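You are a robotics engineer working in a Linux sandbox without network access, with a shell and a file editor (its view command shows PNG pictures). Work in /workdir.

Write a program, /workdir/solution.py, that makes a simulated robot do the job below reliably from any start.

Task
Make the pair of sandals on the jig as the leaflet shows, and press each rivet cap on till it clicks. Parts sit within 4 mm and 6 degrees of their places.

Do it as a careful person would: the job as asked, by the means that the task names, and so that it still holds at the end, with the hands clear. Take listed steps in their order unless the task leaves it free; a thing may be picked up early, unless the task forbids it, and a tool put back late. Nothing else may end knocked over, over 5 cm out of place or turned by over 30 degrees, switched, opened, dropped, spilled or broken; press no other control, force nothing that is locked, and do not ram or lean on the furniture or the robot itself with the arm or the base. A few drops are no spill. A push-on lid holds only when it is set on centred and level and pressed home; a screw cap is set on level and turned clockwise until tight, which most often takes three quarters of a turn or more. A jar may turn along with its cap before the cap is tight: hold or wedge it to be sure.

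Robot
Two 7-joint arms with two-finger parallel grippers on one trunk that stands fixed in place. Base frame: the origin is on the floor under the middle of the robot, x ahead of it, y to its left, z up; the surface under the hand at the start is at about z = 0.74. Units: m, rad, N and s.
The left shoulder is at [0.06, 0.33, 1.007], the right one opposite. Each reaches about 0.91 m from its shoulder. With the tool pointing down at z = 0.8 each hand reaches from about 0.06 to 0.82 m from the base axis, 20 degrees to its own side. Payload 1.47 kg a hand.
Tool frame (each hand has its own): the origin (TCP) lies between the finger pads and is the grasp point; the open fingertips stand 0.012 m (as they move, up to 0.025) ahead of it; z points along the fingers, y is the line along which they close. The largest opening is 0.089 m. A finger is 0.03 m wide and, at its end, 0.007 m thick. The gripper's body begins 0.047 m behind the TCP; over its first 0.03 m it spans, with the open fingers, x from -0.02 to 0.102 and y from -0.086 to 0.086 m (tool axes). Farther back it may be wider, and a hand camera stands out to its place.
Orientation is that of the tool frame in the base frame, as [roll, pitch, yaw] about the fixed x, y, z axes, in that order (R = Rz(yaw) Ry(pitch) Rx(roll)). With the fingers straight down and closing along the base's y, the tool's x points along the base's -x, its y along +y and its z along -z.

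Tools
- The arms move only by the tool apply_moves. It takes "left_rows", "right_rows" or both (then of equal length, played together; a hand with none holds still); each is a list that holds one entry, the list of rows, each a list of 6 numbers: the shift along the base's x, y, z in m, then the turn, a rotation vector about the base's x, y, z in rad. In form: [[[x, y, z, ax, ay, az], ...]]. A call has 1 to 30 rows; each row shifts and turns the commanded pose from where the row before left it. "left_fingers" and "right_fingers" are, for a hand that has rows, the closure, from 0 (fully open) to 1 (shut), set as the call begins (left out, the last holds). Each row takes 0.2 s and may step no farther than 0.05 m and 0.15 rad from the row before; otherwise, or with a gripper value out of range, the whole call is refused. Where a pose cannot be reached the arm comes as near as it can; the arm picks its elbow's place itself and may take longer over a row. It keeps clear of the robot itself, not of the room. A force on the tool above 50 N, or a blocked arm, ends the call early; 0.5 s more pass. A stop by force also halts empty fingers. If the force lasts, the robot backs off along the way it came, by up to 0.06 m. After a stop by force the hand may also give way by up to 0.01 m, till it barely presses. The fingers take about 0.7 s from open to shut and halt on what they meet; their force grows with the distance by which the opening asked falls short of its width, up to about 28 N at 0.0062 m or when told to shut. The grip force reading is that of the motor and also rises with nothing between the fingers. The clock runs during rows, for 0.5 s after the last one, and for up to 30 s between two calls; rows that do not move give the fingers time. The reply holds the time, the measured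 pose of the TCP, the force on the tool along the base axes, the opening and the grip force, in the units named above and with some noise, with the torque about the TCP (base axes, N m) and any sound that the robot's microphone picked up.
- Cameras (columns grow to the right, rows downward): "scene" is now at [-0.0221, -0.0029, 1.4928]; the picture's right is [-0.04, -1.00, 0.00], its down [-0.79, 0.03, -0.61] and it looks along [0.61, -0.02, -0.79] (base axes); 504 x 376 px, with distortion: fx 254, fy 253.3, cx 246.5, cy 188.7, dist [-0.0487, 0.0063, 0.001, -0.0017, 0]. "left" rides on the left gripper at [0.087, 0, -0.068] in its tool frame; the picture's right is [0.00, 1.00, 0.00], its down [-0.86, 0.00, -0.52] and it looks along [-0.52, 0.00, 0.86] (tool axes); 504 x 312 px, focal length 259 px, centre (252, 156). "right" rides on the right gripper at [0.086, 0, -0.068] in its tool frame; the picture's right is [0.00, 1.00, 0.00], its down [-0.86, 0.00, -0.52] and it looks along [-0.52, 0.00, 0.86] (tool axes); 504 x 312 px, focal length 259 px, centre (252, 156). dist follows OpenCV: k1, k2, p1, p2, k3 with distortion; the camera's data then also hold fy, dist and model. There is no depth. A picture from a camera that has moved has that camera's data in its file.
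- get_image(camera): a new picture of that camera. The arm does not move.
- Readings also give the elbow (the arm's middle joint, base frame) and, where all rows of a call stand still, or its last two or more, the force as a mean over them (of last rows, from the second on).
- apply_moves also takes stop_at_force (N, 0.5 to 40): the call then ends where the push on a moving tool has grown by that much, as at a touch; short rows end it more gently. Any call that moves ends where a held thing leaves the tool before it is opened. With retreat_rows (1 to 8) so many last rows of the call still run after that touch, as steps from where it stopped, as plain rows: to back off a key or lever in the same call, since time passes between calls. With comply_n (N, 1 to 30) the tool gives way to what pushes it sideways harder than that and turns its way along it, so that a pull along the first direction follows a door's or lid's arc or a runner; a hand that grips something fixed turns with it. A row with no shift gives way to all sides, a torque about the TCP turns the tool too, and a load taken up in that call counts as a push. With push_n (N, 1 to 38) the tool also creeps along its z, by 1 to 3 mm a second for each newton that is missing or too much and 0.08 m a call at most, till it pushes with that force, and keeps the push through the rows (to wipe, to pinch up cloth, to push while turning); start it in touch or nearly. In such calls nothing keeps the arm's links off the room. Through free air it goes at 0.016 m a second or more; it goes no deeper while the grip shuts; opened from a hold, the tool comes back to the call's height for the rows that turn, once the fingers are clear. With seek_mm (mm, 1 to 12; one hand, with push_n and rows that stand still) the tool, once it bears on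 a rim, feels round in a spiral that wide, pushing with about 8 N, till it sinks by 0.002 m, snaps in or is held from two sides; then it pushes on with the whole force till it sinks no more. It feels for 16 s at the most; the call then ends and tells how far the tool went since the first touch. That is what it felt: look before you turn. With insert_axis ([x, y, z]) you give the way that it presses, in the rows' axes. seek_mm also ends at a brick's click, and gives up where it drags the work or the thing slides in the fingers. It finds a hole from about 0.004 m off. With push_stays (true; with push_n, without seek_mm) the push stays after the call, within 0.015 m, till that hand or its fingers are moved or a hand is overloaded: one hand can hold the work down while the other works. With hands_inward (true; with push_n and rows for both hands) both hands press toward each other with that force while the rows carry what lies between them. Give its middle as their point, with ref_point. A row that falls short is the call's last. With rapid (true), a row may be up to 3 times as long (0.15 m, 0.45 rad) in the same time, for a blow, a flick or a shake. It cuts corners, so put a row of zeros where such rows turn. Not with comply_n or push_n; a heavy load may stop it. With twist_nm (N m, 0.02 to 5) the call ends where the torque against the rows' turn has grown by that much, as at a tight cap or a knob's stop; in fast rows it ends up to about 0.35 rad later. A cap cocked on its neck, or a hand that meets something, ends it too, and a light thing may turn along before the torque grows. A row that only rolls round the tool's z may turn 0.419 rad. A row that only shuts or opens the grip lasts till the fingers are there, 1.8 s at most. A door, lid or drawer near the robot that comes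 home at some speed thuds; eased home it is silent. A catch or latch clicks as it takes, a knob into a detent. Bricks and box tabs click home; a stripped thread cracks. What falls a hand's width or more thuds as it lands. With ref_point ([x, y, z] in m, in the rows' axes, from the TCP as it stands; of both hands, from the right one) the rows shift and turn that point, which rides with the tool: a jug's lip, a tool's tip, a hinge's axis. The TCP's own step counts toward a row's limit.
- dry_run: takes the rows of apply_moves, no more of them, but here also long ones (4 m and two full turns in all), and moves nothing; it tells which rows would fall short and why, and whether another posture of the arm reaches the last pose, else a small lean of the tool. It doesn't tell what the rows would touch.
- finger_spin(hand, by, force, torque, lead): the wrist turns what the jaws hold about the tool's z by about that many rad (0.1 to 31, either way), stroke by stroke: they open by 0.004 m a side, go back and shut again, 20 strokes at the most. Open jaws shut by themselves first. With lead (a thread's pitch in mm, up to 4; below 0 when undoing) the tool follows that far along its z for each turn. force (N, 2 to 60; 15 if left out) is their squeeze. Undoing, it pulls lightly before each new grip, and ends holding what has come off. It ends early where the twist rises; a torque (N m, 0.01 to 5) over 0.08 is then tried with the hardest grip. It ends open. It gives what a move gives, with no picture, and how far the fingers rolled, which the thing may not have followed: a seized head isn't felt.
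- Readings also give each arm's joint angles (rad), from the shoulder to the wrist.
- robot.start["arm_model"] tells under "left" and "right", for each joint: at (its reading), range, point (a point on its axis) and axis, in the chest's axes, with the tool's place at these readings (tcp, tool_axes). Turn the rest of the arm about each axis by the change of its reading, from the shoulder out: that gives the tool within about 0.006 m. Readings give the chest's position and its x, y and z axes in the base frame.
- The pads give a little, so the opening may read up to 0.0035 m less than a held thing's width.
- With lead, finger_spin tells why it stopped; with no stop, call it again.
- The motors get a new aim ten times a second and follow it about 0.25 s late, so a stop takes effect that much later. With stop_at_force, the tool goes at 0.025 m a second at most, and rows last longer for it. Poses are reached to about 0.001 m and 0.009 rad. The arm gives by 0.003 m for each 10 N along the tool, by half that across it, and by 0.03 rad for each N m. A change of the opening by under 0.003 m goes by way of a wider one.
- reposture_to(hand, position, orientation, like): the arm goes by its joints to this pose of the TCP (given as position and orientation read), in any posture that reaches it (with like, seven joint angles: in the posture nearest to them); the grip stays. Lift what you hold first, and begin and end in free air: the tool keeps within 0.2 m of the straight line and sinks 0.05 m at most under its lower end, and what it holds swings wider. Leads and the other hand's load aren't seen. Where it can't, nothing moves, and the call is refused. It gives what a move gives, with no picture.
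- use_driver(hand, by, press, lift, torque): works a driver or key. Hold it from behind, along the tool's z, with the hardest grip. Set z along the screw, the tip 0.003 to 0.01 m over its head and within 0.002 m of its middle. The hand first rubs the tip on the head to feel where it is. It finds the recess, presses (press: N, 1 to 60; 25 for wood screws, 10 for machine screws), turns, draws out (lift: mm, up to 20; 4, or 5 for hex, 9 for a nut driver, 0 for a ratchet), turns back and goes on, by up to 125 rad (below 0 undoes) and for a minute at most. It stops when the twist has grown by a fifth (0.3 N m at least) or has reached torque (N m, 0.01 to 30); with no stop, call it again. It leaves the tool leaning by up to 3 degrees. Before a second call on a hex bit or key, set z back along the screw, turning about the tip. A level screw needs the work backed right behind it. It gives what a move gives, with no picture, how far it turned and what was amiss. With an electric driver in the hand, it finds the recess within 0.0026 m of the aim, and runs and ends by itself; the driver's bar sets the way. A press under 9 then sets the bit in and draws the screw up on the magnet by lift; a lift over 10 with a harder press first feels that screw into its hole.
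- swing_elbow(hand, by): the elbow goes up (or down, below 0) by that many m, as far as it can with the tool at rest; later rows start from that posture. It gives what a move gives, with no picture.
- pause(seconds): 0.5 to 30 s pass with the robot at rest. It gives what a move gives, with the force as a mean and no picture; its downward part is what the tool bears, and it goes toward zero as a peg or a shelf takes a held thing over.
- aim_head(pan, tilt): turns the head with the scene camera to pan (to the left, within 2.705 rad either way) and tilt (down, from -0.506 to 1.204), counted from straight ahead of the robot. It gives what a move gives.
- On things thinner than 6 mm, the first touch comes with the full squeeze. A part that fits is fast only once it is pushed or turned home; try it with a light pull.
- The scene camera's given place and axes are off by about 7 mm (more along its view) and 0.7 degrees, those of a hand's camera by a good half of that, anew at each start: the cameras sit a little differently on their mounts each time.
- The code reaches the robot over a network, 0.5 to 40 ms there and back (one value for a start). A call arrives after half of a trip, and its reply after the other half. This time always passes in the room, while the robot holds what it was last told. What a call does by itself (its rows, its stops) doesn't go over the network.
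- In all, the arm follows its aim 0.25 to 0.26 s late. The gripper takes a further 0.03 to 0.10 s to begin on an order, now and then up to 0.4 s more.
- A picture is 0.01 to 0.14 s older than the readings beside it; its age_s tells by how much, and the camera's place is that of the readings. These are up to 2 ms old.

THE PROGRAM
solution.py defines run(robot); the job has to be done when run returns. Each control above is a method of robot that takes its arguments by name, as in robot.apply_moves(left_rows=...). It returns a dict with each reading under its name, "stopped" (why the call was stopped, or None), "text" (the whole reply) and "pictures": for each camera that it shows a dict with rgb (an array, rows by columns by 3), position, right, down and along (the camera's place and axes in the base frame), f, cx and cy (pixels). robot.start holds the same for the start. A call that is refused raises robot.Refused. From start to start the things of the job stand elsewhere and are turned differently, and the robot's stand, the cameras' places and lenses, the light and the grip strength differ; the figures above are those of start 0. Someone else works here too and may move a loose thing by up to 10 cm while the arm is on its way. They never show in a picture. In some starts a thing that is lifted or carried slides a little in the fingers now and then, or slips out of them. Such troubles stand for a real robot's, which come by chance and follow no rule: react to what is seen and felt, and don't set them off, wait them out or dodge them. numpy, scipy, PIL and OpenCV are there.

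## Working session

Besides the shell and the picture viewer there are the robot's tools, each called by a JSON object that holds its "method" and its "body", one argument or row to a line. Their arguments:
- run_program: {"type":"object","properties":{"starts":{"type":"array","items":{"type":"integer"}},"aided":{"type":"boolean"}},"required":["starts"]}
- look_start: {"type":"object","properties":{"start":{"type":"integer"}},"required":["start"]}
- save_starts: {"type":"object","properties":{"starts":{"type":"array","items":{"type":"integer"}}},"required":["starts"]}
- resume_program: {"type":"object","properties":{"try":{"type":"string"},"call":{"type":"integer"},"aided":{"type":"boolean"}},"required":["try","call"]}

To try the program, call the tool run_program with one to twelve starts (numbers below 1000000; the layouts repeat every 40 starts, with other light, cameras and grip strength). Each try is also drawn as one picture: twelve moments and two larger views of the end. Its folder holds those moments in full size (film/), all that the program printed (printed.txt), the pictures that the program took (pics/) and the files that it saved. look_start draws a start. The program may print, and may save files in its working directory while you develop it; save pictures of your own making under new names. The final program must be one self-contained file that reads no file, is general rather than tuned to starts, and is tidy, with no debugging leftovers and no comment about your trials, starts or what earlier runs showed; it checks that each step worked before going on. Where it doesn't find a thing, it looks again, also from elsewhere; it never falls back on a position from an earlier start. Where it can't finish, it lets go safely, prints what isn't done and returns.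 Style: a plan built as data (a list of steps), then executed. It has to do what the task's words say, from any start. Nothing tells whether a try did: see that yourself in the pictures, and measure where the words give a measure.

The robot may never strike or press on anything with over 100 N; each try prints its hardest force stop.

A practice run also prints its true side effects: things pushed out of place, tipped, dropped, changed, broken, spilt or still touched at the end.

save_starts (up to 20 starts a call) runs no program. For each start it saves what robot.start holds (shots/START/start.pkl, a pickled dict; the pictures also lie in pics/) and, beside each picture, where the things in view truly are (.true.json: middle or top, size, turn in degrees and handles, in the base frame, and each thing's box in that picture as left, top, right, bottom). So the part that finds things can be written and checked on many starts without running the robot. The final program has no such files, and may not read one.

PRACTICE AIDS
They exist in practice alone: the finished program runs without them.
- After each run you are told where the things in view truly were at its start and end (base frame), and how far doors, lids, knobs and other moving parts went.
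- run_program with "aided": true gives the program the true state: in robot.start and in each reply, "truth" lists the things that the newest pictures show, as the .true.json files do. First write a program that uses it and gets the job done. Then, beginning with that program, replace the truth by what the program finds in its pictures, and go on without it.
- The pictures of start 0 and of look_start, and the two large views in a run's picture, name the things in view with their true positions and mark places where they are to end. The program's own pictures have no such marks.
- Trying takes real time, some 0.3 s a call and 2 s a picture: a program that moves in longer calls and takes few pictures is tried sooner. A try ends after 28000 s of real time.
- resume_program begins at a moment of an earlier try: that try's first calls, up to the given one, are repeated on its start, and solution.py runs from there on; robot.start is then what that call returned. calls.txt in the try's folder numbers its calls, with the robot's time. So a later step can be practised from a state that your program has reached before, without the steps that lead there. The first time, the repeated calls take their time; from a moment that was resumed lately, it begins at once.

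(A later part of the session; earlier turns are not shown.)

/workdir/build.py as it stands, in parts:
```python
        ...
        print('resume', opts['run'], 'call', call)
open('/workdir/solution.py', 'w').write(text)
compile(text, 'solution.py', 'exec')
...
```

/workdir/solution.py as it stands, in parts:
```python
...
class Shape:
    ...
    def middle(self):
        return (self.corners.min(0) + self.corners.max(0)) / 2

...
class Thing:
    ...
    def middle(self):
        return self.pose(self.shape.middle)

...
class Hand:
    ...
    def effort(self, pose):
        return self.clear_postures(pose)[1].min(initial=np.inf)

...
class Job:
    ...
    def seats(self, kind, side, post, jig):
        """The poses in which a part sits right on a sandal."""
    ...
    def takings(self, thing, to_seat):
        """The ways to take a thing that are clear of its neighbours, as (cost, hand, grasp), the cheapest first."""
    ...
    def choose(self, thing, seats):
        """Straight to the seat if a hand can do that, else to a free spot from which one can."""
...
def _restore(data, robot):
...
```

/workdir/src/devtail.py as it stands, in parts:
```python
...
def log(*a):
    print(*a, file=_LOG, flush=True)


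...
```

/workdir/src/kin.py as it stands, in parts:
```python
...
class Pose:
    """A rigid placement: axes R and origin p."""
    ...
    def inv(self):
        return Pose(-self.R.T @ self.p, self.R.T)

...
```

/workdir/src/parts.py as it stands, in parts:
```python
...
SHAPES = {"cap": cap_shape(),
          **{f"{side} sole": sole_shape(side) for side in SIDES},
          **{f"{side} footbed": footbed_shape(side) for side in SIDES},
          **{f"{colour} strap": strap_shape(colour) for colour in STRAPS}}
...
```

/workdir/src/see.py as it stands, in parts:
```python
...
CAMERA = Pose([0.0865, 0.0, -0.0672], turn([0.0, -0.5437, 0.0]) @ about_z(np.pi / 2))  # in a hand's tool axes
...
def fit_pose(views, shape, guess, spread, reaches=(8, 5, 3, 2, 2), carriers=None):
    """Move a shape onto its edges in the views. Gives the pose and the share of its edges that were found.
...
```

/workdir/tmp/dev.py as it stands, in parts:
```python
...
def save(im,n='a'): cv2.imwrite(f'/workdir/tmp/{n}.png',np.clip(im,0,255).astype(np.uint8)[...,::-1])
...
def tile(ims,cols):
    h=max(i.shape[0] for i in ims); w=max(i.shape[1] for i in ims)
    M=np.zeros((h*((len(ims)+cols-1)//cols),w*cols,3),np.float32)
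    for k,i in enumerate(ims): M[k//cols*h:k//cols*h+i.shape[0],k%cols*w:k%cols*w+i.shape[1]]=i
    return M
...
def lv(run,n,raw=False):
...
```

```bash
cd /workdir && ./L 017 'bore' 
```

```text
== cap 1 of the left sandal (step 12, call 282, cpu 1)
   seen cap 0.84 [0.3578 0.2511 0.7528] tilt 0  None
   seen cap 0.82 [0.3576 0.251  0.7528] tilt 0 confirmed [0.97, 0.9]
move right cap seat [0.583 0.117 0.818]
   held cap 1.0 [ 0.2 -0.   0.   0.   7.4  0. ] [-7.9 -0.  25.1]
   held cap 0.93 [ 0.   0.2  0.  -0.   2.4  0. ] [-7.9  0.2 25.1]
   jig [-0.   0.9  0.   0.   0.  -0.3] 0.95
   held cap 0.85 [ 0.1 -0.  -0.  -0.  -6.4  0. ] [-7.8  0.2 25.1]
   jig [-0.1  0.1  0.  -0.  -0.  -0.9] 0.5
   inserted [0. 0.] [-0.6 -0.7  0.9  1.2  0.5 -2.6]
   pressed [-0.4 -0.4 -0.2  1.2  3.5 -2.6] ['snap']
== cap 2 of the left sandal (step 13, call 305, cpu 3)
   seen cap 0.83 [0.3244 0.1088 0.7438] tilt 0  None
   seen cap 0.86 [0.3242 0.1089 0.7438] tilt 0 confirmed [0.97, 0.99]
move right cap seat [0.582 0.015 0.818]
   held cap 1.0 [-0.8 -0.   0.  -0.   1.8  0. ] [-8.9 -0.  22.8]
   held cap 0.6 [ 0.1  0.   0.  -0.   2.8  0. ] [-8.8 -0.  22.8]
   jig [ 0.4 -0.1 -0.  -0.  -0.  -0.3] 0.93
   held cap 0.93 [-0.1 -0.  -0.   0.  -5.7 -0. ] [-8.9 -0.  22.7]
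   jig [-0.1 -0.  -0.  -0.  -0.   0.4] 0.99
   inserted [0. 0.] [-0.2  1.1  0.1 -2.2  0.4 -1.4]
   pressed [ 0.5  1.5  0.3 -2.2  1.6  0.6] []
   tips [ 1.3  0.2 -0.2  5.  -0.   2. ] ['snap']
== cap 3 of the left sandal (step 14, call 331, cpu 5)
   seen cap 0.81 [0.3297 0.0233 0.7438] tilt 0  None
   seen cap 0.86 [0.3296 0.0235 0.7438] tilt 0 confirmed [0.94, 1.0]
move right cap seat [0.508 0.113 0.818]
   held cap 0.99 [-0.4 -0.  -0.   0.  -1.3 -0. ] [-9.4 -0.  22.5]
   held cap 1.0 [-0.   0.1 -0.  -0.  -4.9 -0. ] [-9.4  0.1 22.4]
   jig [ 0.2  1.2 -0.  -0.   0.   0.1] 1.0
   held cap 0.91 [ 0.1 -0.  -0.   0.  -6.7  0. ] [-9.3  0.1 22.4]
   jig [ 0.3  0.2 -0.  -0.   0.  -0.3] 0.83
   inserted [0. 0.] [ 0.4  0.9  4.2 -2.1  1.6  1.7]
   held cap 0.77 [-0.  -0.  -0.   0.  -5.6 -0. ] [-9.3  0.1 22.4]
   jig [ 0.2  0.2 -0.  -0.   0.  -0.2] 0.99
   inserted [0. 0.] [ 0.  -0.8  0.9 -2.1  0.6  1.6]
   pressed [-0.1 -0.6  0.9 -0.1 -4.6 -0.5] []
   tips [ 0.6 -0.2  1.4 -2.   4.   0. ] ['snap']
== cap 4 of the left sandal (step 15, call 361, cpu 8)
   seen cap 0.89 [ 0.3128 -0.0874  0.7438] tilt 0  None
   seen cap 0.79 [ 0.3136 -0.0877  0.7438] tilt 0 confirmed [0.88, 0.99]
move right cap seat [0.508 0.021 0.818]
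   held cap 1.0 [-1.1 -0.   0.  -0.   5.4  0. ] [-8.8 -0.  23.9]
   held cap 0.85 [ 0.2  0.1 -0.   0.  -5.8 -0. ] [-8.6  0.  23.9]
   jig [ 0.3  0.  -0.  -0.   0.   0.1] 1.0
   held cap 0.95 [-0.1 -0.1 -0.  -0.  -8.5  0. ] [-8.7 -0.  23.8]
   jig [ 0.7 -0.  -0.  -0.  -0.  -0.4] 0.93
   inserted [0. 0.] [-0.2  0.2  3.2 -0.2  1.6  3.4]
   held cap 0.89 [-0.2 -0.  -0.  -0.  -1.1  0. ] [-8.9 -0.  23.8]
   jig [ 0.6 -0.  -0.  -0.  -0.  -0.6] 0.88
   inserted [0. 0.] [ 1.6 -0.4  3.6 -0.1  1.6 -5.5]
   held cap 0.92 [ 0.1 -0.  -0.  -0.  -4.1  0. ] [-8.8 -0.1 23.8]
   jig [ 0.6 -0.  -0.  -0.  -0.  -0.8] 0.84
   inserted [1.3 0. ] [ 0.5 -1.4  3.7  4.  -3.6  3.9]
   held cap 0.93 [-0.   0.1 -0.   0.  -1.5  0. ] [-8.9 -0.  23.8]
   jig [ 0.6 -0.  -0.  -0.  -0.  -0.3] 0.97
   inserted [-1.3  0. ] [ 0.5  1.2  0.1 -2.5 -3.6  3.3]
   pressed [-0.2  1.1 -0.4 -2.5 -3.6  1.3] ['snap']
== cap 1 of the right sandal (step 16, call 400, cpu 11)
   seen cap 0.9 [ 0.3521 -0.3868  0.7528] tilt 0  None
   seen cap 0.88 [ 0.3522 -0.3869  0.7528] tilt 0 confirmed [0.98, 0.95]
move right cap seat [ 0.582 -0.006  0.818]
   held cap 1.0 [-1.6 -0.  -0.   0.   0.9 -0. ] [-9.5 -0.  23.5]
   held cap 0.78 [-0.   0.1 -0.   0.  -2.7  0. ] [-9.5  0.1 23.5]
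   jig [-0.   0.1 -0.   0.  -0.  -0.2] 0.97
   held cap 0.71 [-0.2 -0.  -0.  -0.  -3.8  0. ] [-9.7 -0.1 23.5]
   jig [-0.1  0.1 -0.   0.  -0.  -0.2] 1.0
   inserted [0. 0.] [-0.6  1.8  3.4 -0.3  1.6  2.3]
   held cap 0.81 [-0.1 -0.  -0.  -0.  -6.1 -0. ] [-9.6 -0.  23.5]
   jig [-0.1  0.  -0.   0.  -0.  -0.2] 1.0
   inserted [0. 0.] [ 0.8 -0.2  3.3  2.6  1.6  2.3]
   held cap 0.74 [ 0.1  0.  -0.   0.  -5.6 -0. ] [-9.6  0.  23.4]
   jig [-0.3  0.1 -0.   0.   0.  -0.2] 0.98
   inserted [1.3 0. ] [-0.5  1.1  3.4  2.6 -6.6 -6.8]
   held cap 0.79 [ 0.1  0.  -0.  -0.  -6.9 -0. ] [-9.5 -0.  23.4]
   jig [ 0.1 -0.   0.   0.  -0.  -0. ] 1.0
   inserted [-1.3  0. ] [ 0.5 -1.9  0.  -6.4  1.5  2.1]
   pressed [ 0.8 -2.3 -1.3 -6.4  0.3  0.1] ['snap']
== cap 2 of the right sandal (step 17, call 440, cpu 17)
   seen cap 0.91 [ 0.4307 -0.3309  0.7528] tilt 0  None
   seen cap 0.85 [ 0.4308 -0.3311  0.7528] tilt 0 confirmed [0.97, 0.94]
move right cap seat [ 0.582 -0.108  0.818]
   held cap 1.0 [-2.5 -0.  -0.   0.   0.3  0. ] [-11.6  -0.   23.2]
   held cap 0.81 [ 0.  -0.   0.   0.   1.1 -0. ] [-11.6  -0.   23.2]
   jig [ 0.5  0.  -0.   0.  -0.   0.2] 0.98
   held cap 0.99 [-0.1 -0.  -0.   0.  -6.7  0. ] [-11.7  -0.1  23.1]
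   jig [-0.2  0.  -0.   0.  -0.   0.4] 0.95
   inserted [0. 0.] [-0.9 -0.8  2.9 -0.8  1.5  0.2]
   held cap 0.85 [ 0.1 -0.  -0.   0.  -6.5 -0. ] [-11.7  -0.1  23.1]
   jig [-0.2  0.3 -0.  -0.  -0.   0.1] 0.93
   inserted [0. 0.] [ 0.1 -0.9  3.2  5.7  1.5  0.6]
   held cap 0.96 [ 0.  -0.  -0.   0.  -5.5 -0. ] [-11.6  -0.1  23.1]
   jig [-0.3  0.4 -0.  -0.  -0.   0.7] 0.94
   inserted [1.3 0. ] [-0.1 -0.9  3.3 -2.9 -3.7 -2. ]
   held cap 0.98 [ 0.1  0.  -0.   0.  -5.4 -0. ] [-11.6  -0.1  23.1]
   jig [-0.1  0.1 -0.   0.  -0.   0.7] 0.95
   inserted [-1.3  0. ] [-0.5  0.2  3.2  2.5 -3.8 -2. ]
   held cap 0.91 [-0.  -0.  -0.   0.  -3.4 -0. ] [-11.6  -0.1  23. ]
   jig [-0.3  0.1 -0.   0.   0.   0. ] 0.94
   inserted [0.  1.2] [-1.  -0.8  3.2 -3.2  6.4 -1.6]
   held cap 0.85 [ 0.1 -0.  -0.   0.  -3.7  0. ] [-11.5  -0.1  23. ]
   jig [ 0.1  0.4 -0.  -0.  -0.   0.5] 0.97
   inserted [ 0.  -1.2] [ 1.6  0.5  3.7  0.6 -3.8  7.3]
   held cap 0.85 [-0.   0.  -0.   0.  -2.7 -0. ] [-11.5  -0.1  23. ]
   jig [-0.2  0.3  0.  -0.  -0.   0.6] 0.97
   inserted [2.4 0. ] [ 1.1 -2.   3.6  3.3 -3.8 -1.9]
   held cap 1.0 [ 0.2  0.  -0.   0.  -6.6 -0. ] [-11.4  -0.1  23. ]
   jig [ 0.2  0.4  0.  -0.  -0.   0.3] 0.98
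   inserted [-2.4  0. ] [ 0.7  2.7 -0.2 -4.2  3.3 -1.8]
   pressed [-0.5  1.9 -1.6 -4.2  3.3 -3.8] ['snap']
== cap 3 of the right sandal (step 18, call 497, cpu 21)
TROUBLE the left hand finds no clear way
```

```bash
cd /workdir && awk '/cap 2 of the right/,/inserted/' runs/017_start5/log.txt | sed 's/ q\[[^]]*\]//' | cut -c1-150; cd tmp; cat > t6.py <<'E'
from dev import *
from grip import *
import re,builtins
builtins.log=lambda *a:None
run='017_start5'
L=open(f'/workdir/runs/{run}/log.txt').read()
ims=[]
for blk in L.split('== ')[1:7]:
    ns=[int(x) for x in re.findall(r'pic v(\d+)',blk)]
    p=np.array(re.findall(r'seen cap \S+ \[(.*?)\]',blk)[-1].split(),float)
    top,hov,held=[lv(run,n) for n in ns[:3]]
    out=[]
    for vs,sp in (([top,hov],0.005),([top],1e-5),([hov],1e-5)):
        pose,sh=fit_pose(vs,SHAPES['cap'],Pose(p),np.r_[0.005,0.005,sp,0.001,0.001,0.001],(4,3,2,2))
        out.append(np.round(hov.tool.R.T@(pose.p-p)*1e3,1))
    print(blk[:26],*out, np.round((top.tool.p-(top.given@CAMERA.inv()).p)*1e3,1), np.round((hov.tool.p-(hov.given@CAMERA.inv()).p)*1e3,1),np.round((held.tool.p-(held.given@CAMERA.inv()).p)*1e3,1))
    ims.append(cv2.resize(held.rgb[195:275,210:295],None,fx=3,fy=3,interpolation=cv2.INTER_CUBIC))
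save(tile(ims,6))
E
python3 t6.py
```

```text
== cap 2 of the right sandal (step 17, call 440, cpu 17)
   t583.8 apply r n1 p[ 0.5816 -0.0065  0.8838] w0.0249 f[ 0.1 -0.3  0.6]   
   t588.7 repos r n0 p[ 0.4305 -0.2982  0.8842] w0.0249 f[ 0.  -0.7  0.3]   
   t590.0 apply r n4 p[ 0.432  -0.2972  0.8035] w0.0886 f[ 0.5  0.6 -0.1] {'right_fingers': 0.0}  
   [pic v032 right]
      bore [-0.   -0.01  1.  ] [array([], dtype=float64), array([-0.34])]
   seen cap 0.91 [ 0.4307 -0.3309  0.7528] tilt 0  None
   t592.3 apply r n6 p[ 0.4303 -0.3393  0.8029] w0.0400 f[-0.2  0.2 -0.3] {'right_fingers': 0.551}  
   [pic v033 right]
      bore [-0. -0.  1.] [array([], dtype=float64), array([-0.38, -0.25])]
   seen cap 0.85 [ 0.4308 -0.3311  0.7528] tilt 0 confirmed [0.97, 0.94]
move right cap seat [ 0.582 -0.108  0.818]
   t593.8 apply r n2 p[ 0.4302 -0.3392  0.8015] w0.0253 f[-0.8  0.5 -0.3] {'right_fingers': 0.721}  
   t594.7 apply r n2 p[ 0.4288 -0.3391  0.791 ] w0.0253 f[-0.1 -1.1 -0.4]   
   t596.2 apply r n5 p[ 0.4303 -0.3402  0.7759] w0.0253 f[-0.1  0.1 -1.2] {'stop_at_force': 6}  
   t597.9 apply r n4 p[ 0.4303 -0.3402  0.7759] w0.0130 f[-0.6  0.1 -0.3] {'right_fingers': 1.0}  
   t599.0 apply r n3 p[ 0.43   -0.3395  0.7959] w0.0130 f[-0.7 -0.2  0.3]   
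   [pic v034 right]
   held cap 1.0 [-2.5 -0.  -0.   0.   0.3  0. ] [-11.6  -0.   23.2]
   t602.2 apply r n13 p[ 0.5836 -0.1089  0.8717] w0.0130 f[ 0.2  0.4 -0.6]   
   [pic v035 right]
   held cap 0.81 [ 0.  -0.   0.   0.   1.1 -0. ] [-11.6  -0.   23.2]
   jig [ 0.5  0.  -0.   0.  -0.   0.2] 0.98
   t603.8 apply r n5 p[ 0.5848 -0.1134  0.827 ] w0.0130 f[-0.1  0.1 -0.3]   
   [pic v036 right]
   held cap 0.99 [-0.1 -0.  -0.   0.  -6.7  0. ] [-11.7  -0.1  23.1]
   jig [-0.2  0.  -0.   0.  -0.   0.4] 0.95
   t604.8 apply r n2 p[ 0.5835 -0.1136  0.8267] w0.0130 f[-0.7 -0.5  0.5]   
   t605.7 apply r n2 p[ 0.5827 -0.1133  0.8248] w0.0130 f[ 0.3  0.6 -0.7]   
   t607.4 apply r n7 p[ 0.5819 -0.1131  0.8209] w0.0130 f[-0.2  0.5  0.6] {'stop_at_force': 3} stopped in row 6 (right hand): the force on the tool ch
   inserted [0. 0.] [-0.9 -0.8  2.9 -0.8  1.5  0.2]
cap 1 of the left sandal ( [-0.4  0.   1.2] [-0.4 -0.2  0. ] [ 0.5  0.  -0. ] [ 0.6  0.7 -0.4] [ 0.1  0.9 -0.4] [-0.1  0.9 -0.6]
cap 2 of the left sandal ( [-0.1 -0.  -0.5] [-0.2 -0.2  0. ] [-0.5  0.   0. ] [ 0.3  0.8 -0.1] [ 0.3  0.9 -0.5] [ 0.2  0.9 -0.4]
cap 3 of the left sandal ( [ 0.  -0.  -0.5] [-0.1 -0.2  0. ] [-0.5 -0.  -0. ] [ 0.3  0.6 -0.3] [ 0.5  0.6 -0.5] [ 0.2  1.  -0.5]
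cap 4 of the left sandal ( [ 0.   0.  -0.4] [-0.3  0.8 -0. ] [-0.3 -0.1 -0. ] [ 0.4  0.7 -0.4] [-0.3  1.  -0.5] [ 0.   0.8 -0.6]
cap 1 of the right sandal  [ 0.1  0.  -0.5] [-0.   0.1  0. ] [-0.4 -0.2 -0. ] [ 0.3  1.  -0.5] [ 0.1  0.9 -0.3] [ 0.1  0.9 -0.3]
cap 2 of the right sandal  [-0.2 -0.  -0.9] [-0.2  0.1  0. ] [-1.  -0.2  0. ] [ 0.4  0.7 -0.5] [ 0.2  0.8 -0.6] [ 0.   0.7 -0. ]
```

View /workdir/tmp/a.png

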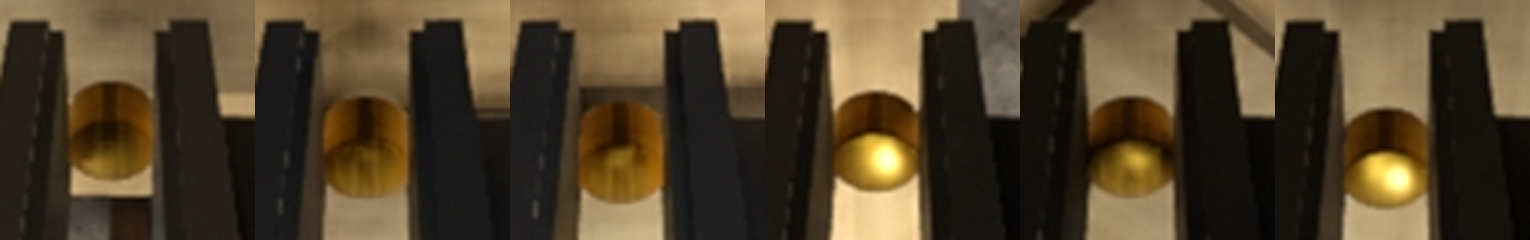

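```bash
cd /workdir && tail -7 runs/017_start5/log.txt | cut -c1-200; cat > tmp/st.py <<'E'
import sys,pickle,glob,os,io,types,builtins,time
import numpy as np
def load(run,step,shot=None):
    """the current solution.py's code with a run's saved state"""
    d=glob.glob('/workdir/runs/'+run+'*')[0]
    os.makedirs('/workdir/tmp/w',exist_ok=True); os.chdir('/workdir/tmp/w')
    m=types.ModuleType('sol'); sys.modules['sol']=m
    exec(compile(open('/workdir/solution.py').read(),'/workdir/solution.py','exec'),m.__dict__)
    m.log=lambda *a:None
    import re
    L=open(d+'/log.txt').read(); pre=L[:L.index(f'(step {step},')]
    ns=re.findall(r'pic v(\d+)',pre)
    rd=pickle.load(open(d+f'/v{ns[-1] if ns else "000"}.pkl','rb'))[1]
    job=m._restore(open(d+f'/state{step:02d}.pkl','rb').read(),types.SimpleNamespace(start=rd))
    return m,job
E
cd tmp; cat > t7.py <<'E'
from st import *
m,job=load('017',18); globals().update(m.__dict__)
L=job.hands['left']; R=job.hands['right']
print([(t.kind,t.middle.round(3)) for t in job.loose])
thing=max(job.loose,key=lambda t:-t.middle[1])
mv=job.choose(thing,job.seats('cap','right',2,job.rig.jig)); print(mv and (mv.hand.side,mv.grasp.tool.p))
for c,h,g in job.takings(thing,True)[:200:8]: print(round(c,2),h.side,round(g.tool.yaw,1),round(h.effort(g.tool),2))
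E
python3 t7.py
```

```text
   t641.4 apply r n3 p[ 0.5817 -0.1084  0.8169] w0.0256 f[-0.1  0.3  0.1] q[ 0.4  0.5 -0.   1.8 -0.   0.9  2. ] {'right_fingers': 0.719}  
   t642.3 apply r n2 p[ 0.5826 -0.1068  0.8464] w0.0256 f[ 0.2 -0.8 -0.4] q[ 0.4  0.5 -0.   1.8 -0.   0.9  2. ]   
== cap 3 of the right sandal (step 18, call 497, cpu 21)
   t644.7 apply r n1 p[ 0.5825 -0.1069  0.8851] w0.0256 f[ 0.   0.6 -0.7] q[ 0.4  0.4 -0.   1.7 -0.   1.   2. ]   
   t649.6 repos r n0 p[ 0.2996 -0.3657  1.0095] w0.0256 f[-0.1  0.1  0. ] q[-0.2 -0.8  0.   2.6  0.   1.4 -1.7]   
   t650.5 apply r n2 p[ 0.2998 -0.3657  1.0097] w0.0256 f[-0.6 -0.4 -0.4] q[-0.1 -0.8  0.   2.6  0.   1.4 -1.7]   
TROUBLE the left hand finds no clear way
[('cap', array([ 0.315, -0.301,  0.744])), ('cap', array([ 0.369, -0.128,  0.755]))]
('left', array([ 0.31511309, -0.29250628,  0.76720618]))
1.6 left 3.1 0.0
1.6 left 2.4 0.04
2.09 left 2.0 0.76
2.3 left -1.6 0.0
2.34 left 2.0 0.74
```

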